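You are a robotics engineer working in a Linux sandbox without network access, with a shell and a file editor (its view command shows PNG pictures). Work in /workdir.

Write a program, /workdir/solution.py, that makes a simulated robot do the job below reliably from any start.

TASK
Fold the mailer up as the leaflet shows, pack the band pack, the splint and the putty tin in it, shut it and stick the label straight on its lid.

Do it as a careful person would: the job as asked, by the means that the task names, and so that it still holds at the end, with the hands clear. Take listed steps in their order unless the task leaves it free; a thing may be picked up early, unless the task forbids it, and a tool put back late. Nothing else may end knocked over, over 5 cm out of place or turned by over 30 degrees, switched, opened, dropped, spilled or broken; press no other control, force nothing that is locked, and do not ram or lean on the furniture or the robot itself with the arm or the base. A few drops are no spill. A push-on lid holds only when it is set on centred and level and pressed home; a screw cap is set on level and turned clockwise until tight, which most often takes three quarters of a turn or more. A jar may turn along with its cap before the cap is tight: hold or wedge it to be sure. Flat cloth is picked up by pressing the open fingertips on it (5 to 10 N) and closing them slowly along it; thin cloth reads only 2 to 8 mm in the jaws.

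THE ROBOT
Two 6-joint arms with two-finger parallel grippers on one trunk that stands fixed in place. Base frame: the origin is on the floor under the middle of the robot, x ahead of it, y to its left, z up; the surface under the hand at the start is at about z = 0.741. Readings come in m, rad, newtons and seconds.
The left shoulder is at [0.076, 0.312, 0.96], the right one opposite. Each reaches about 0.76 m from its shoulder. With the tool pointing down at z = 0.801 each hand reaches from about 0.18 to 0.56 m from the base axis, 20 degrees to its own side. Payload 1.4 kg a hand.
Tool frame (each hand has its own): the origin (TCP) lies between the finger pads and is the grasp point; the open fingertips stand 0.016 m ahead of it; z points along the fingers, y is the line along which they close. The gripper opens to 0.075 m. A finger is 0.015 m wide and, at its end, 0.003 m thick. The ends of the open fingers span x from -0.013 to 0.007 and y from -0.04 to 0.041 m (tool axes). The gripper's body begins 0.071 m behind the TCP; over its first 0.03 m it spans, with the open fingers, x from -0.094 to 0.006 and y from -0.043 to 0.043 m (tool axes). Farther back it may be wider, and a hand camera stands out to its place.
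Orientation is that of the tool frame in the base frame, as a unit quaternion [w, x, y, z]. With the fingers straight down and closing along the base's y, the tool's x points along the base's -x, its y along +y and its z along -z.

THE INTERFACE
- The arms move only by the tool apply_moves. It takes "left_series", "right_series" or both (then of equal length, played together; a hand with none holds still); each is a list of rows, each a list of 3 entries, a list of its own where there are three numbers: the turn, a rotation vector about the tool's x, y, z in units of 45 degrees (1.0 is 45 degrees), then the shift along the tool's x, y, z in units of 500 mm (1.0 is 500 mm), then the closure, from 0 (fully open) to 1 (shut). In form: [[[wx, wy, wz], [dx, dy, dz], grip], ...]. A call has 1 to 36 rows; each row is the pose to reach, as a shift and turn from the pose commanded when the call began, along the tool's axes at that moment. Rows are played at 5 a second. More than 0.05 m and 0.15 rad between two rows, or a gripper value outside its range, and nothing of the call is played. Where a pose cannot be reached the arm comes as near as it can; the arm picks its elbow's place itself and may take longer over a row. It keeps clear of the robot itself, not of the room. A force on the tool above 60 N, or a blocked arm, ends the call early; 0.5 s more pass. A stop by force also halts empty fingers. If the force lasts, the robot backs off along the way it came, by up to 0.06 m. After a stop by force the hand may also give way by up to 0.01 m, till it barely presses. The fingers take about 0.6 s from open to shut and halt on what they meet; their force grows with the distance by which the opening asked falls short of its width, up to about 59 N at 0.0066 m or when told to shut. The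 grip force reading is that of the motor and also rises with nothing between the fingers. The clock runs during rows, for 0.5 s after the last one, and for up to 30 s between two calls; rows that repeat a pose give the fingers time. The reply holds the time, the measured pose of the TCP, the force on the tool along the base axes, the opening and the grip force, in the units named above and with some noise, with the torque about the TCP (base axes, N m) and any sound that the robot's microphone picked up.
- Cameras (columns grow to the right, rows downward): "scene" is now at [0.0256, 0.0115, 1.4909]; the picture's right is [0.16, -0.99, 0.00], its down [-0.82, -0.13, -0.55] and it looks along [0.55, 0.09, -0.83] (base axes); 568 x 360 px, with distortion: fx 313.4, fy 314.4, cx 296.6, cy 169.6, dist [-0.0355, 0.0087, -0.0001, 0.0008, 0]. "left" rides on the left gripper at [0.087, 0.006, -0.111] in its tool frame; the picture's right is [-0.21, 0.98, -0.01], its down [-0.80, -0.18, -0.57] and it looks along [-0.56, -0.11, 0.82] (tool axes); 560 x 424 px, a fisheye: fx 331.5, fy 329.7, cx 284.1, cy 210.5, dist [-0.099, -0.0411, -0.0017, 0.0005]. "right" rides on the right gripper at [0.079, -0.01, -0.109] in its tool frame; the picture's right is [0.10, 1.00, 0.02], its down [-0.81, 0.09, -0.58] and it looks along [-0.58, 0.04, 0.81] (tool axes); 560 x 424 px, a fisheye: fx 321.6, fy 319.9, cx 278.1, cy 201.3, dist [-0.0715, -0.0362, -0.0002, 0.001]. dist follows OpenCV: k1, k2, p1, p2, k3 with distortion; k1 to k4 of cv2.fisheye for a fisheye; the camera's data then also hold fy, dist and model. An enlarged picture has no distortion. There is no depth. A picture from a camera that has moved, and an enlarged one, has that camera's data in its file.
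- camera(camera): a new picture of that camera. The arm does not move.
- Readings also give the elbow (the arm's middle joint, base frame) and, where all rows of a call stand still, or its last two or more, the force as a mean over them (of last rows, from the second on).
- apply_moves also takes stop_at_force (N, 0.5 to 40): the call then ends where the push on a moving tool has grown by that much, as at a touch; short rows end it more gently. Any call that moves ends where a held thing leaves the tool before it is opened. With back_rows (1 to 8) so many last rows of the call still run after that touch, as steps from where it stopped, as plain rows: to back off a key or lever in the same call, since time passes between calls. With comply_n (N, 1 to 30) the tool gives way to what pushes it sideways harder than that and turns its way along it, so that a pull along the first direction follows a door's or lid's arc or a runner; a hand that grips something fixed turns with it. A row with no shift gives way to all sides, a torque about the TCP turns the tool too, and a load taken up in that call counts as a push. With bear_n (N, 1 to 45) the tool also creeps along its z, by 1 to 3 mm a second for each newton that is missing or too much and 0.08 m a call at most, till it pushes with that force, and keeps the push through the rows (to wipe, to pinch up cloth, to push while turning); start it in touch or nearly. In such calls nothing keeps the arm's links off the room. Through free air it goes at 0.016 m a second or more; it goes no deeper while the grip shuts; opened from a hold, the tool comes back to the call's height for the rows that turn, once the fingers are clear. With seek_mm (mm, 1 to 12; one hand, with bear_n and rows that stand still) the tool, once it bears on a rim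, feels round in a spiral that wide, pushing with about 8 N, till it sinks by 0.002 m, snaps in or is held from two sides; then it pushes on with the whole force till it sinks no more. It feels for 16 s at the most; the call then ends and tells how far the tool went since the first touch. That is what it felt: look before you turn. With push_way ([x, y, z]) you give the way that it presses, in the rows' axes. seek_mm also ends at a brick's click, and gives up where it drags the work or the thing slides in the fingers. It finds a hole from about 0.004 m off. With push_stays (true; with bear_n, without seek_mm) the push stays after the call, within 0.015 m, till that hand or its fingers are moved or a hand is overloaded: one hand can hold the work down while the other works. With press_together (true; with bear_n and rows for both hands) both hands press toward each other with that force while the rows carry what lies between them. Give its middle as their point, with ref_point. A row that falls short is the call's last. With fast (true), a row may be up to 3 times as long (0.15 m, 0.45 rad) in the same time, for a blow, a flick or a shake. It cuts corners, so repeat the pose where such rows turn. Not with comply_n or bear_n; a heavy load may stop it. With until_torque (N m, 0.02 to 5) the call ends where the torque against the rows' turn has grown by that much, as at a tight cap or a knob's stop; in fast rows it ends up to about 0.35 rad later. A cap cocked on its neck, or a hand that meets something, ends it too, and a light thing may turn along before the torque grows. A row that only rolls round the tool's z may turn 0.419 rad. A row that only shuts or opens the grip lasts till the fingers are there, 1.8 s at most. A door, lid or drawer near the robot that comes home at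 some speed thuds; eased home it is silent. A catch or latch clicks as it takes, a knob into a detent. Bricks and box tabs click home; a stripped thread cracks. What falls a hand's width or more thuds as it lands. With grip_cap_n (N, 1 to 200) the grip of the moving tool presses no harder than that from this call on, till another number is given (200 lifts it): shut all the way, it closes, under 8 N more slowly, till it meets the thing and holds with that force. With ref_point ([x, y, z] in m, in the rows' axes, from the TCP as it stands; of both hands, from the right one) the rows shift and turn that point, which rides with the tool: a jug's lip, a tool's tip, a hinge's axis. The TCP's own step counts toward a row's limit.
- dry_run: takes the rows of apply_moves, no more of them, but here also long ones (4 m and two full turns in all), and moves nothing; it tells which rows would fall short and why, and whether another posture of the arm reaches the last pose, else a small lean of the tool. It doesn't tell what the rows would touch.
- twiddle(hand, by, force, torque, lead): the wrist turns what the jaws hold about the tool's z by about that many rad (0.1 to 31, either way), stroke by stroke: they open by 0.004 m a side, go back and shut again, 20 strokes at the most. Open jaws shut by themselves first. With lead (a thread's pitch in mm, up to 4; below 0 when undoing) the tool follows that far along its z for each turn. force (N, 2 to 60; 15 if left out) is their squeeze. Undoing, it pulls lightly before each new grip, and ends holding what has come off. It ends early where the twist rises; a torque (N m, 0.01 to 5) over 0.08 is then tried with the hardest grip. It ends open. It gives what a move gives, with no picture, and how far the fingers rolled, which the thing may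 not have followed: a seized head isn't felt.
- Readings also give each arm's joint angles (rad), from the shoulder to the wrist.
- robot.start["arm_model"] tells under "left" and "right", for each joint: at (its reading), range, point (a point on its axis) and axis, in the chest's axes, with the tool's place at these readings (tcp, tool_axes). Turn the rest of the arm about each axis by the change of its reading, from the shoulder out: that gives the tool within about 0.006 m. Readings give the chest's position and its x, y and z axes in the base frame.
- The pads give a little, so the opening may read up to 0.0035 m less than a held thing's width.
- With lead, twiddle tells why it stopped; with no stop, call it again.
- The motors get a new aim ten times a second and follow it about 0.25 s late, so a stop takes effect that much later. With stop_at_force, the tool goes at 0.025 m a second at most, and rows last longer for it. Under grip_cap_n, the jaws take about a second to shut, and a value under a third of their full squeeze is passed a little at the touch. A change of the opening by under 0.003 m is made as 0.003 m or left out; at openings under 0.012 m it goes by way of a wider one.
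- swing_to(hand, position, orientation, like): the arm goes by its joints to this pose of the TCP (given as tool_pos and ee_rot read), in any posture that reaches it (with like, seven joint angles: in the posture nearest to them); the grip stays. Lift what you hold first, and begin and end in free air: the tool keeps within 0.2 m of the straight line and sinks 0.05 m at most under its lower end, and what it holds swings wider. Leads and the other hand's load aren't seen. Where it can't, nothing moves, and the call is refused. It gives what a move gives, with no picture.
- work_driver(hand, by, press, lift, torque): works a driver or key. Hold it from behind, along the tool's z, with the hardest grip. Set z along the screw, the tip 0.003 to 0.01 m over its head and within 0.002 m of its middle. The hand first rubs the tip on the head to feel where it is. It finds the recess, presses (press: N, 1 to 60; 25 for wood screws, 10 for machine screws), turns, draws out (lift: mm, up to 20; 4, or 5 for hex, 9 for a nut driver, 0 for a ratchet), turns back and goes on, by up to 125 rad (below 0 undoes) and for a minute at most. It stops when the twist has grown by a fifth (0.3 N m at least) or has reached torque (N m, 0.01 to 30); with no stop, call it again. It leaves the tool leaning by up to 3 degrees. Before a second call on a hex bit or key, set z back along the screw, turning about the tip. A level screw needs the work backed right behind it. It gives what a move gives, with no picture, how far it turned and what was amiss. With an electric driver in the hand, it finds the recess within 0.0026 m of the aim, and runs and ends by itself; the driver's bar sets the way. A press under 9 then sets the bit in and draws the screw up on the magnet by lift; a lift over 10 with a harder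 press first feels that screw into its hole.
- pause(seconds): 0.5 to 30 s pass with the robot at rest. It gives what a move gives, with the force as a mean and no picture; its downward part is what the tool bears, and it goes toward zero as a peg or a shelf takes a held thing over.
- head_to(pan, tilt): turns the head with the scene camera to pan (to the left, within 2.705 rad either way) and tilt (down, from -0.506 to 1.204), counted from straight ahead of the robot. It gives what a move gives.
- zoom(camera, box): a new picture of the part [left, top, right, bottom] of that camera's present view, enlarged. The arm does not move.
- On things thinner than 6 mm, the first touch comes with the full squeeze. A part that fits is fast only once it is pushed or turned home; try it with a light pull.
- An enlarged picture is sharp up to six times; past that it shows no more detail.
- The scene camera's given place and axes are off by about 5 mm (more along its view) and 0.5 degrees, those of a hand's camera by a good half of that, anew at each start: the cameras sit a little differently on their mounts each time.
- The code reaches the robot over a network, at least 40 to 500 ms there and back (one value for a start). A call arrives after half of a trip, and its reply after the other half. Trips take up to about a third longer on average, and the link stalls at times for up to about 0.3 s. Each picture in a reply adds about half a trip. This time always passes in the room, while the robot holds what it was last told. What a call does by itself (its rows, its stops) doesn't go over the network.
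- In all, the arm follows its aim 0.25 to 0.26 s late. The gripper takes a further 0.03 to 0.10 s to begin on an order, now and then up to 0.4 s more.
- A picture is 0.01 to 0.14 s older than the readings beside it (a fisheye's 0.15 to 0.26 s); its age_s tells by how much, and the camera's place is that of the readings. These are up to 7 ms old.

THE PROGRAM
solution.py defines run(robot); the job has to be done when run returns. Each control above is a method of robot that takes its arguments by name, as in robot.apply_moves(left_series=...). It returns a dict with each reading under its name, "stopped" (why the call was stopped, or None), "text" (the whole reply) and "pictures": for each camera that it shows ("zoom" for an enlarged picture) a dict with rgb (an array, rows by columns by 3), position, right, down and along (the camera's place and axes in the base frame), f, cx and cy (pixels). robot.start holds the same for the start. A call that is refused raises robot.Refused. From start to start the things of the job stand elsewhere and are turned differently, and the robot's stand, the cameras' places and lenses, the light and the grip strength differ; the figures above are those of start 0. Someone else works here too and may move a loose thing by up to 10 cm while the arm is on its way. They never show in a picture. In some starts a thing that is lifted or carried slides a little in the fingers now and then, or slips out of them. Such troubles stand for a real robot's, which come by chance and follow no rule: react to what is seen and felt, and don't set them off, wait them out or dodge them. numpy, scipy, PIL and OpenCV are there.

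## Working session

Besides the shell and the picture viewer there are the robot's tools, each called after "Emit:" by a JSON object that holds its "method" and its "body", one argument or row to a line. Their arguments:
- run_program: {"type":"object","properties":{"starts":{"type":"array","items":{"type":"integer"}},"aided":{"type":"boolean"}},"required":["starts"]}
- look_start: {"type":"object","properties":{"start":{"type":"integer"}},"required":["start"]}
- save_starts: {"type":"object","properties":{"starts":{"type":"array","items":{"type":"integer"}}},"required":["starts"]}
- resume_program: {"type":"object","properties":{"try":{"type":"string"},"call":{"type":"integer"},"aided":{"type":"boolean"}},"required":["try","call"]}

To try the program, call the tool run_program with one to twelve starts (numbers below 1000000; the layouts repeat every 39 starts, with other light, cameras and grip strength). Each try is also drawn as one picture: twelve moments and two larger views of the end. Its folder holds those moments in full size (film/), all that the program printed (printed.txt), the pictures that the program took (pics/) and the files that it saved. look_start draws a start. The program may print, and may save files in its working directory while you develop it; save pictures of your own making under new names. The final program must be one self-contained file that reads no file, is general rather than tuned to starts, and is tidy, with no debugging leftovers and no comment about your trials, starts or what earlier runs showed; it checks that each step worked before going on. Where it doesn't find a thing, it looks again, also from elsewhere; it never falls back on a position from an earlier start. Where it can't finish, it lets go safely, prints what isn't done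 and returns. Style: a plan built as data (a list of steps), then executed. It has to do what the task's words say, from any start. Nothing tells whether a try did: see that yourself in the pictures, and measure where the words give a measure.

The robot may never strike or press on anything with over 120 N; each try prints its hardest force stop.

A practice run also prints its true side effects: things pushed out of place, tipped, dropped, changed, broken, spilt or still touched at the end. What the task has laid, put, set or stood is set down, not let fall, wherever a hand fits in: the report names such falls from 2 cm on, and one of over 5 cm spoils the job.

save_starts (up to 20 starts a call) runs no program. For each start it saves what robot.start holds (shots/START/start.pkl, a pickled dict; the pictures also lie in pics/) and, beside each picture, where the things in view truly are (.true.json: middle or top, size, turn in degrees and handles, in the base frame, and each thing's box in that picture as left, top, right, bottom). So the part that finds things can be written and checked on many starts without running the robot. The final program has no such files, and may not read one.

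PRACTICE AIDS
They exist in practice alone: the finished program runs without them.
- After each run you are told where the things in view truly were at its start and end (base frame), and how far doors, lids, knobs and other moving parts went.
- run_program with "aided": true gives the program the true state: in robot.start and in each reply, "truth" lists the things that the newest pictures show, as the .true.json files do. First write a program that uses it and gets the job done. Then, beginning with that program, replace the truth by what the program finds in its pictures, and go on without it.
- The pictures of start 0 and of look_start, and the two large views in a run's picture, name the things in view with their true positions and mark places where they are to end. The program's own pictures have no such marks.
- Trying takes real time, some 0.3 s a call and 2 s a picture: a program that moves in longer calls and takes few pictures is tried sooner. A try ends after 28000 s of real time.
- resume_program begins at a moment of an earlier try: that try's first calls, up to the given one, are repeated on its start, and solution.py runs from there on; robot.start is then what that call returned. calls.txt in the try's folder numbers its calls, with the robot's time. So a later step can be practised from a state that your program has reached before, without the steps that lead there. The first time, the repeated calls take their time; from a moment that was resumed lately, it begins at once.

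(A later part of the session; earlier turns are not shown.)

```bash
cd /workdir && cat > v.sh <<'E'
# sh v.sh RUN FROMCALL TOCALL [grep -v pattern]: compact log
awk -v a=$2 -v b=$3 '/^STEP/{n=$3; gsub(/[^0-9]/,"",n); p=(n+0>=a && n+0<b)} p' /workdir/runs/$1/log.txt | grep -vE "${4:-^@}" | sed -E 's/ err\[[^]]*\] -?[0-9.]+ c\[9[0-9]\] [0-9]+s//; s/ cpu [0-9]+//; s/\[[0-9]+s\] //; s/ 7[345][0-9]\]/]/g; s/ o0 / /g; s/ of its stroke//' | tr -s ' ' | cut -c1-${W:-190}
E
sh v.sh 114_start3 117 340 'SLIDE|lag\[[^]]*\]\[' | awk '!/SEEN/{if(l)print l;l="";print} /SEEN/{l=$0} END{print l}'; echo; sh v.sh 114_start20 120 215;  echo; sh v.sh 114_start13 540 620
```

```text
STEP [198s #117] raise the front wall (0)
 CARRY band pack [350 239] 176 to [392 440] -180
 SEEN [425 -49] -105 | F=20
 ITEM band pack [391 436] -1 err[-1 -6] -0.7 size[83 49 19] [84 50 18] tilt 0 in [-459 -159 0] 104
 CARRY putty tin [625 155] -5 to [328 548] 0
 SEEN [425 -49] -105 | F=20
 ITEM putty tin [332 545] 68 err[-2 -7] 24.5 size[54 54 20] [56 56 19] tilt 0 in [-549 -243 0] 173
 SEEN [378 42] -94 | F=18
 MOVED mailer [15 2 0] -6 
 10/10 lag[6 16 7]: l tip[-38 -21 31] z[-0 4 -8] F[-2 -6 8] o39 r tip[23 32 0] z[-6 -1 -7] F[0 1 18] F=107
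 SEEN [395 45] -101 | F=82 Li=3
STEP [396s #212] prise up the lid (0)
 DRAG 3 to [372 40] -90, got to [372 40] -90
 SEEN [379 41] -90 | F=83
 MOVED mailer [1 -5 0] 0 
 10/10 lag[-6 2 2]: l tip[-93 194 36] z[1 3 -8] F[-9 -2 2] o75 r tip[50 185 -4] z[-2 3 -8] F[3 2 20] Lw=31
 SEEN [379 36] -90 | F=83 Lw=8
STEP [455s #240] prise up the lid (1)
 MOVED mailer [1 -4 0] 0 
 10/10 lag[-56 5 -7]: l tip[-42 191 45] z[2 3 -8] F[-4 -1 0] o75 r tip[48 187 -1] z[-5 2 -8] F[6 -2 21] Lw=107
 MOVED mailer [-5 -10 0] 3 
 10/10 lag[-46 18 21]: l tip[-52 178 17] z[2 3 -8] F[-6 -6 -3] o75 r tip[47 184 -2] z[-5 2 -8] F[4 3 20] Lw=78
 SEEN [374 22] -87 | F=68 Lw=41
STEP [497s #255] lift the lid (0)
 MOVED mailer [5 0 4] -2 
 MOVED mailer [-1 0 -4] 0 
 12/12 lag[-0 11 4]: l tip[-82 -62 95] z[8 -0 -4] F[-1 1 1] o75 r tip[122 -7 -2] z[-5 5 -6] F[3 -1 18] 
 SEEN [378 22] -89 | F=68 B=20 lid=3 Lw=52
STEP [543s #271] lift the lid (1)
 MOVED mailer [25 -5 2] -11 
 12/12 lag[-0 13 4]: l tip[-82 -64 95] z[8 -0 -4] F[1 2 -0] o75 r tip[124 -8 -2] z[-5 5 -6] F[3 -2 21] B=30
 SEEN [402 17] -100 | F=68 B=24 lid=6 Li=3 Lw=51
STEP [589s #288] lift the lid (2)
 DRAG 3 to [362 43] -89, got to [362 43] -89
 SEEN [361 42] -89 | F=67 B=31 Lw=54
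 MOVED mailer [6 -1 3] -2 
 MOVED mailer [-3 1 -3] 1 
 12/12 lag[-3 -1 -3]: l tip[-75 -50 113] z[9 -0 -2] F[2 -0 2] o75 r tip[124 -7 2] z[-5 2 -8] F[0 -2 18] lid=16 Lw=46
 SEEN [359 45] -92 | F=69 B=74 lid=9 Lbe=-3 Lo=4 Lw=46 Rbe=-13 Ro=13 Rw=-7(!0)
STEP [653s #314] raise the back wall (0)
 DRAG 2 to [395 40] -90, got to [395 40] -90
 SEEN [401 36] -90 | F=68 B=79 Lw=45 Rfe=4
 MOVED mailer [-5 1 0] 2 
 6/6 lag[2 -4 -7]: l tip[-27 6 51] z[6 -2 -6] F[-1 6 5] r tip[138 -20 2] z[-6 3 -5] F[0 -1 16] B=138 lid=7
 MOVED mailer [-8 1 0] 3 
 SEEN [386 39] -84 | F=68 B=83 lid=4 Lw=45 Rfe=4

STEP [236s #130] prise up the lid (0)
 10/10 lag[-0 4 10]: l tip[-98 192 29] z[0 4 -8] F[-10 -0 1] o75 r tip[43 187 -5] z[-5 2 -7] F[4 1 24] Lw=22
 SEEN [387 1] -97 | F=84 Lfe=-6 Lw=36 Rfe=-6
STEP [274s #145] lift the lid (0)
 >> right hand out of reach, approached as far as the arm can: row 7 (row 7: the arm would meet the robot's body; short by 0.008 m and 0.035 rad) lift_back>hold>bear_down
 >> right hand out of reach, approached as far as the arm can: row 5 (row 5: the arm would meet the robot's body; short by 0.015 m and 0.052 rad) lift_back>hold>bear_down
 >> right hand out of reach, approached as far as the arm can: row 10 (row 10: the arm would meet the robot's body; short by 0.004 m and 0.017 rad) bend_over
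PRINT Could not lift the lid: a hand was stopped in its stroke @lift_back>bend_over.
 MOVED mailer [-16 2 15] 8 recover
 MOVED mailer [2 0 -14] -1 recover>grip
 SEEN [374 2] -90 | F=84 Lfe=-6 Lw=46 Rfe=-6
STEP [309s #166] lift the lid (1)
 >> right hand out of reach, approached as far as the arm can: row 8 (row 8: the arm would meet the robot's body; short by 0.009 m and 0.035 rad) lift_back>hold>bear_down
 >> right hand out of reach, approached as far as the arm can: row 5 (row 5: the arm would meet the robot's body; short by 0.024 m and 0.087 rad) lift_back>hold>bear_down
 MOVED mailer [4 -1 9] -2 
 MOVED mailer [-6 1 -9] 2 
 12/12 lag[-1 12 5]: l tip[-81 -63 94] z[8 -0 -4] F[-1 2 -1] o75 r tip[121 -5 -0] z[-5 5 -5] F[2 -1 14] 
 MOVED mailer [2 0 14] 0 step_back>travel>let_go
 SEEN [384 1] -90 | F=99 B=76 lid=9 tuck=6 Lfe=-4 Lbe=11 Li=3 Lw=100 Rfe=-4 Rbe=12 Ri=5 Rw=69
STEP [357s #187] raise the back wall (0)
 CARRY splint [457 278] -1 to [376 472] -0
 SEEN [384 2] -90 | F=99 B=76 lid=9 tuck=9 Lfe=-4 Lbe=12 Li=6(!1) Lw=100 Rfe=-4 Rbe=12 Ri=6(!1) Rw=80
 DRAG 3 to [395 70] -90, got to [395 70] -90
 SEEN [408 75] -91 | F=98(!85) B=73 lid=8 tuck=11 Lfe=-5 Lbe=23(!0) Li=7(!1) Lw=107 Rfe=-4 Rbe=3 Ri=6(!1) Rw=-8
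 MOVED mailer [-2 0 -12] 0 raise_back>hold>bear_down
 6/6 lag[5 12 14]: l tip[-30 -10 29] z[6 -2 -7] F[1 0 -0] r tip[140 -21 0] z[-5 2 -7] F[3 -1 18] F=85 B=13 Lbe=0
 MOVED mailer [0 0 6] 0 step_back>travel>let_go
 SEEN [402 75] -91 | F=91(!85) B=66 lid=14 tuck=11 Lfe=-6 Lbe=22(!0) Li=5(!1) Lw=107 Rfe=-5 Rw=-8

STEP [1400s #548] prise up the lid (0)
 DRAG 6 to [372 85] -90, got to [372 85] -90
 SEEN [376 86] -90 | F=83 Li=3 Rfe=-15 Rbe=4 Rw=3
 10/10 lag[-11 3 -2]: l tip[-87 193 42] z[1 5 -7] F[-8 0 6] o75 r tip[46 188 -0] z[-4 4 -7] F[4 3 17] Lw=49
 SEEN [376 86] -90 | F=83 Li=4 Lw=42 Rfe=-15 Rbe=5 Rw=3
STEP [1458s #574] lift the lid (0)
 not at [376 86] -90 left hand has no room at stop 0 
 not at [354 85] -94 left hand has no room at stop 0 
 DRAG 2 to [354 85] -86, got to [354 85] -86
 SEEN [356 86] -86 | F=82 Li=4 Lw=42 Rfe=-15 Rbe=4 Rw=3
 MOVED mailer [0 -1 16] 0 
 MOVED mailer [-33 2 -16] 11 
 12/12 lag[-1 -8 -6]: l tip[-81 -43 105] z[8 0 -4] F[2 3 1] o75 r tip[121 -14 -0] z[-5 2 -7] F[-3 -0 19] 
 SEEN [323 86] -75 | F=85 B=8 lid=67 Lbe=5(!1) Li=3 Lw=40 Rfe=-16 Rbe=6
STEP [1522s #603] lift the lid (1)
 not at [366 55] -90 left hand has no room at stop 0 
 not at [372 100] -86 left hand has no room at stop 0 
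 DRAG 4 to [348 40] -86, got to [348 40] -86
 SEEN [348 42] -86 | F=84 B=7 lid=65 Lbe=4 Li=3 Lw=40 Rfe=-16 Rbe=6
 12/12 lag[-2 -2 -5]: l tip[-80 -49 104] z[8 0 -4] F[-0 2 0] o75 r tip[124 -3 1] z[-5 2 -8] F[-1 -1 19] 
 SEEN [347 42] -86 | F=84 B=15 lid=68 Lbe=3 Li=3 Lw=40 Rfe=-16 Rbe=6
```

```bash
cd /workdir && for n in 0 5 9 12; do awk '/^STEP/{p=/lift the lid|raise the back/} p' runs/114_start$n/log.txt | grep -E "lag\[|MOVED|SEEN" | sed -E 's/ err\[[^]]*\] -?[0-9.]+ c\[9[0-9]\] [0-9]+s//; s/\[[0-9]+s\] //; s/ 7[345][0-9]\]/]/g; s/lag.* r tip/r/; s/ F\[.*o0//' | tr -s ' ' | tr '\n' ';'; echo; done;  sh v.sh 114_start18 130 150 | head; ls runs/114_start20/pics | grep zoom | tr '\n' ' ' | cut -c300-700
```

```text
 MOVED mailer [0 -1 11] 0 ; MOVED mailer [0 0 -8] 0 ; 12/12 r[124 -9 -2] z[-5 5 -6] lid=7; SEEN [389 39] -91 | F=85 B=66 lid=4 Lfe=-8 Lw=17 Rfe=-8; 6/6 r[138 -19 3] z[-5 2 -8] Rbe=-12 B=142; SEEN [389 40] -91 | F=85 B=85 lid=3 Lfe=-8 Lbe=-11 Lw=18 Rfe=-8 Rbe=-8;
 MOVED mailer [0 -1 11] 0 ; MOVED mailer [0 1 -11] 0 ; 12/12 r[123 -7 2] z[-5 2 -8] lid=7; SEEN [336 25] -86 | F=85 B=65 lid=3 Lfe=-6 Lw=19 Rfe=-6; SEEN [373 55] -86 | F=85 B=62 Lfe=-6 Lw=19 Rfe=-6; 6/6 r[138 -20 3] z[-5 2 -8] Rbe=-7 B=140 lid=8; SEEN [374 55] -87 | F=84 B=87 Lfe=-6 Lbe=-12 Lw=17 Rfe=-6 Rbe=-12;
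 MOVED mailer [0 -1 13] 0 ; MOVED mailer [-10 2 -13] 4 ; 12/12 r[123 -12 -2] z[-5 5 -6] lid=9; SEEN [387 86] -85 | F=85 B=53 lid=5 Lfe=-10 Lw=15 Rfe=-10; 6/6 r[137 -20 3] z[-5 2 -8] B=139 lid=10; MOVED mailer [-6 0 0] 2 ; SEEN [377 86] -81 | F=86 B=83 lid=4 Lfe=-10 Lw=14 Rfe=-9;
 MOVED mailer [0 -1 10] 0 ; MOVED mailer [-1 1 -10] 0 ; 12/12 r[122 -9 -3] z[-5 5 -6] lid=6; SEEN [388 67] -90 | F=85 B=65 lid=4 Lfe=-8 Lw=18 Rfe=-8; 6/6 r[139 -22 2] z[-5 2 -8] Rbe=-6 B=139; SEEN [387 67] -90 | F=85 B=87 Lfe=-8 Lbe=-12 Lw=16 Rfe=-8 Rbe=-12;
STEP [267s #145] lift the lid (0)
 not at [319 85] -91 left hand has no room at stop 1 
 not at [398 100] -106 left hand has no reach at stop 0 
 not at [398 115] -114 left hand has no reach at stop 0 
PRINT Could not lift the lid: there is no place for the mailer where the hands have room @bring_to>best_place.
 SEEN [319 85] -91 | F=85 Lfe=-10 Lw=18 Rfe=-8 Rbe=3
STEP [267s #149] lift the lid (1)
 not at [319 85] -91 left hand has no room at stop 1 
 not at [398 100] -106 left hand has no reach at stop 0 
 not at [398 115] -114 left hand has no reach at stop 0 
8_zoom.json 108_zoom.png 109_zoom.json 109_zoom.png 110_zoom.json 110_zoom.png 128_zoom.json 128_zoom.png 129_zoom.json 129_zoom.png 130_zoom.json 130_zoom.png 131_zoom.json 131_zoom.png 139_zoom.json 139_zoom.png 140_zoom.json 140_zoom.png 141_zoom.json 141_zoom.png 142_zoom.json 142_zoom.png 158_zoom.json 158_zoom.png 159_zoom.json 159_zoom.png 160_zoom.json 160_zoom.png 161_zoom.json 161_zoom.pn
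```

View /workdir/runs/114_start20/film.png

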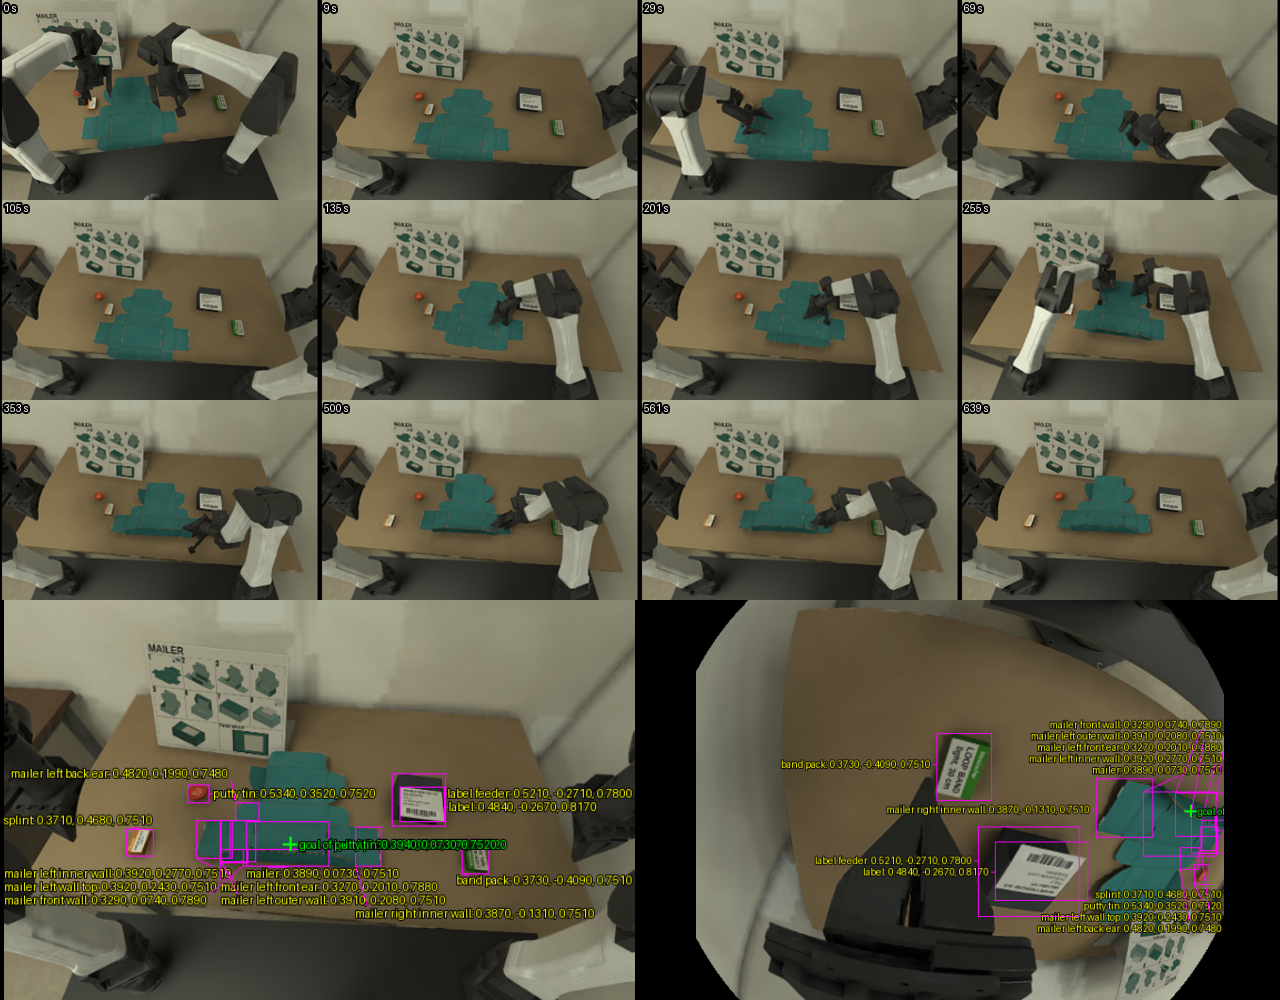

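```bash
cd /workdir && cat >> tools/top.py <<'E'
def snap(run,call):
    s=[s for s in pickle.load(open(f'/workdir/runs/{run}/snaps.pkl','rb')) if s['call']>=call][0];b=S.Bench(S.Rig(fake.Fake(int(run.split('start')[1])%39)))
    vars(b).update(s['bench']);b.items={n:S.Item(**i) for n,i in b.items.items()};b.eyes.correction=s['correction']
    for h,a in b.arms.items(): a.read=a.told=a.sent=b.rig.robot.T[h]=S.PARKED[h];a.closure=1
    return b
E
cat > tmp/t.py <<'E'
import sys,time,glob,json;sys.path.insert(0,'/workdir/tools');from top import *
ims=[]
for st in (0,1,3,5,9,12,13,18,20,23,30,36):
    b=snap(f'114_start{st}',70);fake.EDGES[st]=b.edge;fake.LEAF[st]=b.things['leaflet']
    if st in (5,13,18,20,23,36): ims.append(draw(b,(),f'{st} {S.pstr(b.mailer)}'))
pickle.dump((fake.EDGES,fake.LEAF),open('/workdir/tools/edges.pkl','wb'));sheet(ims)
for st in range(39):
    t=fake.Fake(st).truth.get('mailer leaflet')
    if t: print(st,np.round(t['centre'],2).tolist()[:2],t['yaw'],end=' | ');T=t
print(T)
E
python3 tmp/t.py; sed -n '/^def standing_things/,/^def /p' src/survey.py
```

```text
def standing_things(view, height, known):
    """Points of upright walls along the near side of whatever else stands on the far part of the table."""
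    hidden = np.zeros(view.rgb.shape[:2], np.uint8)
    for cloud in known:
        outline = cv2.convexHull(view.project(np.vstack([cloud, cloud * (1, 1, 0) + height * EZ])).astype(np.int32))
        cv2.polylines(cv2.fillConvexPoly(hidden, outline, 1), [outline], True, 1, 9)
    off = hues(view.rgb) - table_hue(view, height)
    lines = cv2.morphologyEx(off[..., 2].astype(np.float32), cv2.MORPH_GRADIENT, np.ones((3, 3))) > 0.17
    strange = ((np.hypot(off[..., 0], off[..., 1]) > 0.15) | (off[..., 2] > 0.45) | lines) & (hidden == 0)
    mask = sample(closed(strange, 11).astype(np.uint8), view.project(GRID + height * EZ))
    mask = cv2.morphologyEx(mask * (GRID[..., 0] > 0.5) * (np.abs(GRID[..., 1]) < 0.55), cv2.MORPH_OPEN, np.ones((7, 7)))
    mask = np.any([part for part in blobs(mask, 1200) if part[-40:].any()] or [0 * mask], 0)
    columns = np.flatnonzero(mask.any(0))[::4]
    feet = GRID[minimum_filter1d(mask.argmax(0)[columns], 5), columns]
    return (feet[feet[:, 0] < 0.88, None] + np.outer(height + np.arange(0.01, 0.36, 0.035), EZ)).reshape(-1, 3)


def best_rectangle(view, gain, middle, reach, size, yaws, cell=2 * MM):Traceback (most recent call last):
  File "/workdir/tmp/t.py", line 10, in <module>
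    print(T)
          ^
NameError: name 'T' is not defined. Did you mean: 't'?
```

View /workdir/tmp/top.png

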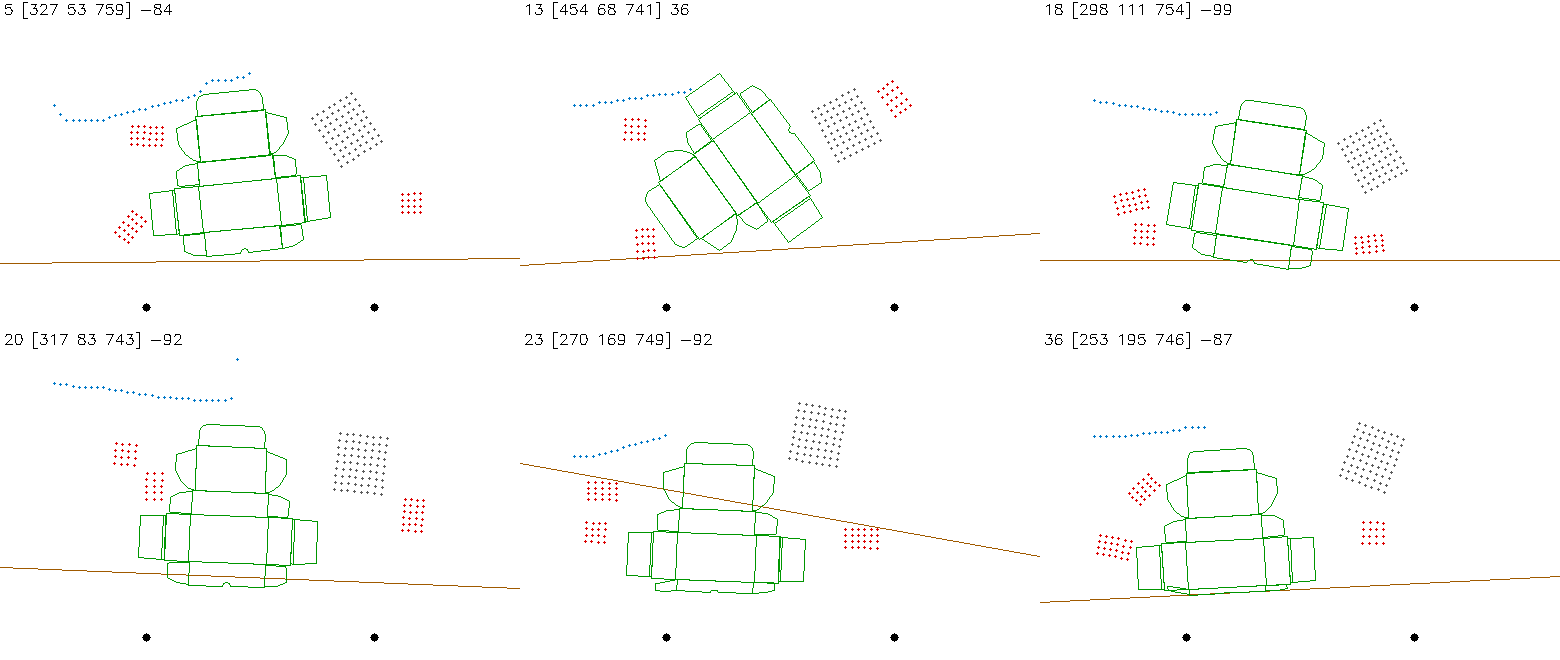

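```bash
cd /workdir && sed -n '/^def hues/,/^def standing_things/p' src/survey.py; cat tools/surv.py; ls runs/114_start23/pics | head -12
```

```text
def hues(rgb):
    """Red over green, green over blue and brightness, as logarithms."""
    return np.log(rgb + 6) @ np.array([(1, 0, 1 / 3), (-1, 1, 1 / 3), (0, -1, 1 / 3)], np.float32)


def table_hue(view, height):
    seen = hues(sample(view.rgb, view.project(GRID[90:170, 90:310] + height * EZ))).reshape(-1, 3)
    return np.median(seen[(seen[:, 0] + seen[:, 1] > 0.1) & (seen[:, 2] > np.percentile(seen[:, 2], 30))], 0)


def print_of(name, hue):
    """Where a picture has the colour of a thing's print."""
    (low, high, least), angle = ITEMS[name][1], np.arctan2(hue[..., 1], hue[..., 0]) / DEG
    return (angle > low) & (angle < high) & (np.hypot(hue[..., 0], hue[..., 1]) > least)


def near_edge(view, height, table):
    """The table's near edge, as x at y = 0 and its slope."""
    ys, xs, slopes = np.linspace(-0.55, 0.55, 90), np.arange(0.14, 0.45, 0.003), np.arange(-0.3, 0.3, 0.01)
    scores = []
    for slope in slopes:
        off = hues(sample(view.rgb, view.project(np.stack(np.broadcast_arrays(xs[:, None] + slope * ys, ys, height), -1)))) - table
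        before, beyond, farther = off[:-10], off[4:-6], off[10:]
        on_table = (np.linalg.norm(beyond / (0.14, 0.14, 0.8), axis=2) < 1) & (np.linalg.norm(beyond - farther, axis=2) < 0.12)
        scores.append(np.mean(on_table * np.minimum(np.linalg.norm(beyond - before, axis=2), 0.2), 1) * (0.1 + xs[2:-8]))
    k, j = np.unravel_index(np.argmax(scores), np.shape(scores))
    return xs[j + 2], slopes[k]


def standing_things(view, height, known):
import sys,glob,json;sys.path.insert(0,'/workdir/tools')
from fake import *
from solution import *
from builtins import print
def load(f):
    p=json.load(open(f[:-3]+'json'));p['rgb']=cv2.imread(f)[...,::-1].copy();return p
if __name__=='__main__':
  ims=[]
  for d in sorted(glob.glob('/workdir/runs/'+sys.argv[1])):
    st=int(d.split('start')[1]);f=Fake(st%39);f.start['pictures']['scene']=p=load(sorted(glob.glob(d+'/pics/*scene.png'))[1]);b=Bench(Rig(f));S.TRUTH.update(f.truth);S.log=lambda *a:0
    try: find_blank(b)
    except Trouble as e: print(st,e);continue
    v=b.eyes.whole;h=b.mailer[2,3];im=p['rgb'][...,::-1].copy()
    def dots(P,c):
        for u in v.project(P).reshape(-1,2): cv2.circle(im,tuple(int(k) for k in u),1,c,-1)
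    L=spot_label(v,h,b.table_hue);known=[apply(b.mailer,RIM)];s=''
    if L is not None: known.append(box_points(L@FEEDER_FOOT,FEEDER));s+=estr(L,f.truth['label'])
    for n in ITEMS:
        q=spot_item(v,n,h);t=f.truth[n];s+=f" {n[:4]}{None if q is None else (q[:2]-t['centre'][:2])*1e3}";known.append(box_points(level(*t['centre'][:2],h,t['yaw']*DEG),t['size']))
    lf=standing_things(v,h,known);dots(lf[::10],(0,0,255));dots(np.array([(b.edge[0]+b.edge[1]*y,y,h) for y in np.linspace(-.6,.6,40)]),(0,255,255));dots(apply(b.mailer,RIM[::4]),(255,0,255))
    print(st,estr(b.mailer,f.truth['mailer']),'label',s,'leaf',*((lf.min(0)[:2]*1e3,lf.max(0)[:2]*1e3) if len(lf) else ()),'edge %.3f %.2f'%b.edge);ims.append(cv2.resize(im[:300,30:540],None,fx=.72,fy=.72,interpolation=cv2.INTER_AREA))
  ims+=[ims[0]*0]*(-len(ims)%4);cv2.imwrite('/workdir/tmp/m.jpg',np.vstack([np.hstack(ims[k:k+4]) for k in range(0,len(ims),4)]))
000_left.json
000_left.png
000_right.json
000_right.png
000_scene.json
000_scene.png
006_scene.json
006_scene.png
007_scene.json
007_scene.png
008_zoom.json
008_zoom.png
```

```bash
cd /workdir && wc -l src/*.py && cat b.sh && cat src/survey.py
```

```text
    71 src/blank.py
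   262 src/core.py
   297 src/fold.py
    63 src/label.py
   203 src/look.py
   405 src/motion.py
   153 src/pack.py
    89 src/plan.py
    97 src/shut.py
   238 src/sight.py
   186 src/slide.py
   166 src/survey.py
   258 src/work.py
  2488 total
cd /workdir; cat src/core.py src/blank.py src/sight.py src/survey.py src/motion.py src/look.py src/work.py src/fold.py src/pack.py src/slide.py src/shut.py src/label.py src/plan.py > clean.py
if [ "$1" = clean ]; then cp clean.py solution.py; else cat clean.py exp/dev.py ${1:+exp/$1.py} > solution.py; fi; python3 -m py_compile solution.py


# ---------------------------------------------------------------- seeing the other things

@dataclass
class Item:
    place: np.ndarray  # under its middle, x along its long side
    size: np.ndarray


# About how large the things are (mm); the range of their print's hue (degrees, see hues) and its least strength.
ITEMS = {"band pack": ((81, 48, 18.5), (105, 143, 0.5)), "splint": ((71, 42, 18), (30, 78, 0.68)),
         "putty tin": ((52, 52, 19), (-25, 42, 0.6))}
TIN = "putty tin"
LABEL = np.array([110, 92, 0]) * MM
FEEDER = np.array([124, 148, 75]) * MM
FEEDER_FOOT = pose(None, (0, 0.025, -FEEDER[2]))

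CELL = 4 * MM
GRID = np.stack(np.meshgrid(np.arange(0, 1.1, CELL), np.arange(-0.8, 0.8, CELL), [0], indexing="ij"), -1)[:, :, 0]


def cells(points):
    index = np.clip(((points - GRID[0, 0])[..., :2] / CELL).round().astype(int), 0, np.array(GRID.shape[:2]) - 1)
    return index[..., 0], index[..., 1]


def distances(*clouds):
    """For each cell of the table, how far it is from the nearest of some points, seen from above."""
    free = np.ones(GRID.shape[:2], np.uint8)
    for cloud in clouds:
        free[cells(cloud)] = 0
    return np.minimum(cv2.distanceTransform(free, cv2.DIST_L2, 5), 1000) * CELL


def box_points(T, size, step=0.02):
    """Points on the sides and top of a box that stands on the origin of T."""
    grid = np.stack(np.meshgrid(*[np.linspace(-0.5, 0.5, 2 + int(s / step)) for s in size]), -1).reshape(-1, 3)
    grid = grid[(np.abs(grid).max(1) == 0.5) & (grid[:, 2] > -0.5)]
    return apply(T, (grid + [0, 0, 0.5]) * size)


def rim_of(size, round_=False):
    """Points round a rectangle or an ellipse, and the outward direction at each."""
    corners = rot(np.outer(np.arange(24) * 15 * DEG, EZ)) @ EX if round_ else [(-1, -1, 0), (1, -1, 0), (1, 1, 0), (-1, 1, 0)]
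    points, ways = along_outline(np.array(corners) / 2, 0.06)
    return points * size, np.cross(ways, EZ)


def hues(rgb):
    """Red over green, green over blue and brightness, as logarithms."""
    return np.log(rgb + 6) @ np.array([(1, 0, 1 / 3), (-1, 1, 1 / 3), (0, -1, 1 / 3)], np.float32)


def table_hue(view, height):
    seen = hues(sample(view.rgb, view.project(GRID[90:170, 90:310] + height * EZ))).reshape(-1, 3)
    return np.median(seen[(seen[:, 0] + seen[:, 1] > 0.1) & (seen[:, 2] > np.percentile(seen[:, 2], 30))], 0)


def print_of(name, hue):
    """Where a picture has the colour of a thing's print."""
    (low, high, least), angle = ITEMS[name][1], np.arctan2(hue[..., 1], hue[..., 0]) / DEG
    return (angle > low) & (angle < high) & (np.hypot(hue[..., 0], hue[..., 1]) > least)


def near_edge(view, height, table):
    """The table's near edge, as x at y = 0 and its slope."""
    ys, xs, slopes = np.linspace(-0.55, 0.55, 90), np.arange(0.14, 0.45, 0.003), np.arange(-0.3, 0.3, 0.01)
    scores = []
    for slope in slopes:
        off = hues(sample(view.rgb, view.project(np.stack(np.broadcast_arrays(xs[:, None] + slope * ys, ys, height), -1)))) - table
        before, beyond, farther = off[:-10], off[4:-6], off[10:]
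        on_table = (np.linalg.norm(beyond / (0.14, 0.14, 0.8), axis=2) < 1) & (np.linalg.norm(beyond - farther, axis=2) < 0.12)
        scores.append(np.mean(on_table * np.minimum(np.linalg.norm(beyond - before, axis=2), 0.2), 1) * (0.1 + xs[2:-8]))
    k, j = np.unravel_index(np.argmax(scores), np.shape(scores))
    return xs[j + 2], slopes[k]


def standing_things(view, height, known):
    """Points of upright walls along the near side of whatever else stands on the far part of the table."""
    hidden = np.zeros(view.rgb.shape[:2], np.uint8)
    for cloud in known:
        outline = cv2.convexHull(view.project(np.vstack([cloud, cloud * (1, 1, 0) + height * EZ])).astype(np.int32))
        cv2.polylines(cv2.fillConvexPoly(hidden, outline, 1), [outline], True, 1, 9)
    off = hues(view.rgb) - table_hue(view, height)
    lines = cv2.morphologyEx(off[..., 2].astype(np.float32), cv2.MORPH_GRADIENT, np.ones((3, 3))) > 0.17
    strange = ((np.hypot(off[..., 0], off[..., 1]) > 0.15) | (off[..., 2] > 0.45) | lines) & (hidden == 0)
    mask = sample(closed(strange, 11).astype(np.uint8), view.project(GRID + height * EZ))
    mask = cv2.morphologyEx(mask * (GRID[..., 0] > 0.5) * (np.abs(GRID[..., 1]) < 0.55), cv2.MORPH_OPEN, np.ones((7, 7)))
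    mask = np.any([part for part in blobs(mask, 1200) if part[-40:].any()] or [0 * mask], 0)
    columns = np.flatnonzero(mask.any(0))[::4]
    feet = GRID[minimum_filter1d(mask.argmax(0)[columns], 5), columns]
    return (feet[feet[:, 0] < 0.88, None] + np.outer(height + np.arange(0.01, 0.36, 0.035), EZ)).reshape(-1, 3)


def best_rectangle(view, gain, middle, reach, size, yaws, cell=2 * MM):
    """The level rectangle near a point that covers most gain, and its mean gain."""
    offsets = np.arange(-reach, reach + cell / 2, cell)
    points = middle + np.stack(np.meshgrid(offsets, offsets, [0], indexing="ij"), -1)[:, :, 0]
    pixels, half = view.project(points), int(0.55 * math.hypot(*size[:2]) / cell) + 3
    flat, patch = sample(gain, pixels) * view.inside(pixels), points[:2 * half + 1, :2 * half + 1] - points[half, half]
    found = []
    for yaw in np.array(yaws) * DEG:
        out = np.max(np.abs(patch @ rot(EZ * yaw))[..., :2] - size[:2] / 2, -1)
        inner, ring = out < 0, (out > cell) & (out < cell + 0.006)
        gains = cv2.filter2D(flat, -1, (inner / inner.sum() - 0.5 * ring / ring.sum()).astype(np.float32))
        found.append((gains.max(), level(*points.reshape(-1, 3)[gains.argmax()], yaw)))
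    return max(found, key=lambda entry: entry[0])[::-1]


def spot_item(view, name, height):
    """About where a thing may lie. The tin is coloured all over; the cartons only have a stripe."""
    points = view.on_plane(np.moveaxis(np.indices(view.size), 0, -1).swapaxes(0, 1), height + 0.015)
    near_by = (np.hypot(points[..., 0], points[..., 1]) < 0.95) & (points[..., 0] > 0.15) & (np.abs(points[..., 1]) < 0.65)
    for part in blobs(closed(print_of(name, hues(view.rgb)) & near_by, 5), 8):
        spot = points[part].mean(0)
        pixel = math.dist(spot, view.pose[:3, 3]) / view.focal[0]
        width = 2 * pixel * cv2.distanceTransform(binary_fill_holes(part).astype(np.uint8), cv2.DIST_L2, 5).max()
        if 1e-4 < part.sum() * pixel ** 2 < 5e-3 and (width > 0.034) == (name == TIN):
            yield spot


def fit_item(view, name, about_at, height, table):
    """A thing's place and size from a close view, on whichever face it lies; or None."""
    hue = hues(view.rgb)
    off, own = hue - table, print_of(name, hue)
    marked = np.hypot(np.hypot(off[..., 0], off[..., 1]) / 0.24, np.maximum(off[..., 2] - 0.08, 0) / 0.3)
    marked = np.minimum(marked, 1) * (greenness(view.rgb) < 0.12 * view.rgb[..., 0]) * (own | (off[..., 2] > -0.9))
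    marked[np.any([print_of(other, hue) for other in ITEMS if other != name], 0) & ~own] = 0
    if name == TIN:
        marked = binary_fill_holes(own)
    marked = cv2.GaussianBlur(cv2.morphologyEx(marked.astype(np.float32), cv2.MORPH_CLOSE, np.ones((9, 9))), (0, 0), 1.2)
    usual, found = np.array(ITEMS[name][0]) * MM, []
    for order, liking in (((0, 1, 2), 0.25), ((0, 2, 1), 0), ((1, 2, 0), -0.1))[:1 if name == TIN else 3]:
        size = usual[list(order)]
        top, gain = best_rectangle(view, marked + np.float32(0.3) * own, np.append(about_at[:2], height + 0.7 * size[2]),
                                   0.07, size, range(0, 180, 6))
        found.append((gain + liking, size, top))
    _, size, top = max(found, key=lambda entry: entry[0])
    round_ = size[0] == size[1]
    points, outward = rim_of(size, round_)
    turned_away = np.sum(outward * (apply(inverse(top), view.pose[:3, 3]) - points), 1) < 0
    points[:, 2] = size[2] * np.where(turned_away, 1, 0.6 * round_)
    x, agree = fit_outline(view, 40 * marked, lambda x: apply(level(x[0], x[1], height, x[2]), x[3] * np.array([points, points + MM * outward])),
                           np.array([*top[:2, 3], yaw_of(top), 1]), np.array([0.01, 0.01, 0.1, 0.05]), (14, 9, 6, 4))
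    return Item(level(x[0], x[1], height, x[2]), x[3] * size) if agree.mean() > 0.35 else None


def whiteness(view, table):
    return np.clip((hues(cv2.dilate(view.rgb, np.ones((3, 3))))[..., 2] - table[2] + 0.6) / 1.0, 0, 1).astype(np.float32)


def spot_label(view, height, table):
    """About where the white label lies on its dark feeder, or None."""
    gain = whiteness(view, table) + 0.6 * tealness(view.rgb)
    place, gain = best_rectangle(view, gain, np.array([0.55, 0, height + FEEDER[2]]), 0.55, LABEL + 0.006, range(-180, 0, 8), 5 * MM)
    return place if gain > 0.5 else None


def fit_label(view, guess):
    """The label's pose from a close view, or None."""
    points, outward = rim_of(LABEL)
    light = cv2.morphologyEx(view.rgb.min(-1), cv2.MORPH_CLOSE, np.ones((11, 11)))
    x, agree = fit_outline(view, light, lambda x: apply(level(*x), [points, points + MM * outward]),
                           np.array([*guess[:3, 3], yaw_of(guess)]), np.array([0.01, 0.01, 0.0003, 0.1]), (24, 14, 8, 4, 3))
    return level(*x) if agree.mean() > 0.55 else None
```

```bash
cd /workdir && cat src/plan.py
```

```text
# ---------------------------------------------------------------- the plan

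@dataclass
class Step:
    what: str
    action: Callable  # takes the bench and the number of earlier attempts
    measure: Callable  # takes the bench and tells how far the step has got
    goal: float = 0.5
    kept: float = 0.5  # once done, it has to be done again if the measure falls under this
    stand: Stand = None
    tries: int = 5


def crease(*names):
    return lambda bench: sum(bench.angles[name] for name in names)


def achieved(what):
    return lambda bench: what in bench.achieved


FLAT = Stand(0.4, ((26, -135, 40), (-32, -135, 40)))
BY_THE_WING = Stand(0.385, ((-165, 192, 50), (-225, 185, 55), (-270, 175, 50)), ((-70, 240, 120), (70, 240, 120)))
OPEN = Stand(0.395)
BY_THE_SIDE = {hand: Stand(0.41, ((SIDE[hand] * 255, 0, 70),)) for hand in HANDS}
TRAY = Stand(0.41)

PLAN = [
    Step("find the things", survey, achieved("survey")),
    *[Step(f"gauge the {hand} hand", partial(calibrate, hand=hand), achieved(f"{hand} hand")) for hand in HANDS],
    Step("prise up the front wall", prise_front, crease("front"), 10, 8, FLAT),
    Step("raise the front wall", raise_front, crease("front"), 79, 60, OPEN),
    Step("prise up the lid", prise_wing, crease("left wing", "back"), 9, 7, BY_THE_WING),
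    Step("lift the lid", lift_back, crease("back"), 40, 35, BY_THE_WING),
    Step("raise the back wall", raise_back, crease("back"), 78, 60, OPEN),
    *[Step(f"turn in the {ear}", partial(fold_ear, ear=ear), crease(ear), 65, 45, OPEN)
      for ear in ("left back ear", "left front ear", "right back ear", "right front ear")],
    *[step for hand in HANDS for step in (
        Step(f"prise up the {hand} side", partial(prise_side, hand=hand), crease(*side_panels(hand)[:3]), 10, 8, BY_THE_SIDE[hand]),
        Step(f"raise the {hand} side", partial(raise_side, hand=hand), crease(f"{hand} outer"), 30, 25, BY_THE_SIDE[hand]))],
    Step("roll the left side over", partial(roll_side, hand="left"), crease("left top", "left inner"), 75, 0, TRAY),
    *[Step(f"lock the {hand} side", partial(roll_side, hand=hand, presses=(12, 18, 23, 28, 10, 22, 32, 40)),
           achieved(f"{hand} side"), stand=TRAY, tries=7) for hand in HANDS],
    *[Step(f"pack the {name}", partial(pack, name=name), achieved(name), stand=replace(TRAY, rehearsed=False), tries=9)
      for name in ITEMS],
    Step("bend the lid's wings", bend_wings, lambda bench: min(bench.angles[f"{hand} wing"] for hand in HANDS), 38, 25, TRAY),
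    Step("fold the tuck flap", fold_tuck, crease("tuck"), 85, 65, TRAY),
    *[Step(f"fold the {hand} wing", partial(fold_wing, hand=hand), crease(f"{hand} wing"), 90, 75, TRAY) for hand in HANDS],
    Step("shut the lid", shut_lid, crease("lid"), 86, 84, TRAY),
    Step("stick the label on", stick_label, achieved("label"), stand=TRAY),
]


def perform(bench, step, attempt):
    """One attempt at a step, and a look at what came of it."""
    bench.whim = bench.random.normal(0, 0.3 * min(attempt // 2, 2), (3, 3))
    try:
        if step.stand:
            bring_to(bench, attempt, step.stand, step.action)
        step.action(bench, attempt)
        bench.step_back()
    except Trouble as trouble:
        print(f"Could not {step.what}: {trouble}.")
        bench.recover()
    if step.stand:
        with contextlib.suppress(Trouble):
            find_mailer(bench)


def execute(bench, plan):
    """Always works on the first step that is not done; gives the steps that are left."""
    while True:
        left = [step for step in plan if step.measure(bench) < (step.kept if step.what in bench.passed else step.goal)]
        bench.passed |= {step.what for step in plan[:plan.index(left[0]) if left else None]}
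        if not left or bench.attempts[left[0].what] >= left[0].tries:
            return left
        step = left[0]
        bench.passed.discard(step.what)
        perform(bench, step, bench.attempts[step.what])
        bench.attempts[step.what] += 1


def run(robot):
    bench = Bench(Rig(robot))
    left = execute(bench, PLAN)
    bench.recover()
    print("Not done: " + "; ".join(step.what for step in left) if left else "Done.")
```

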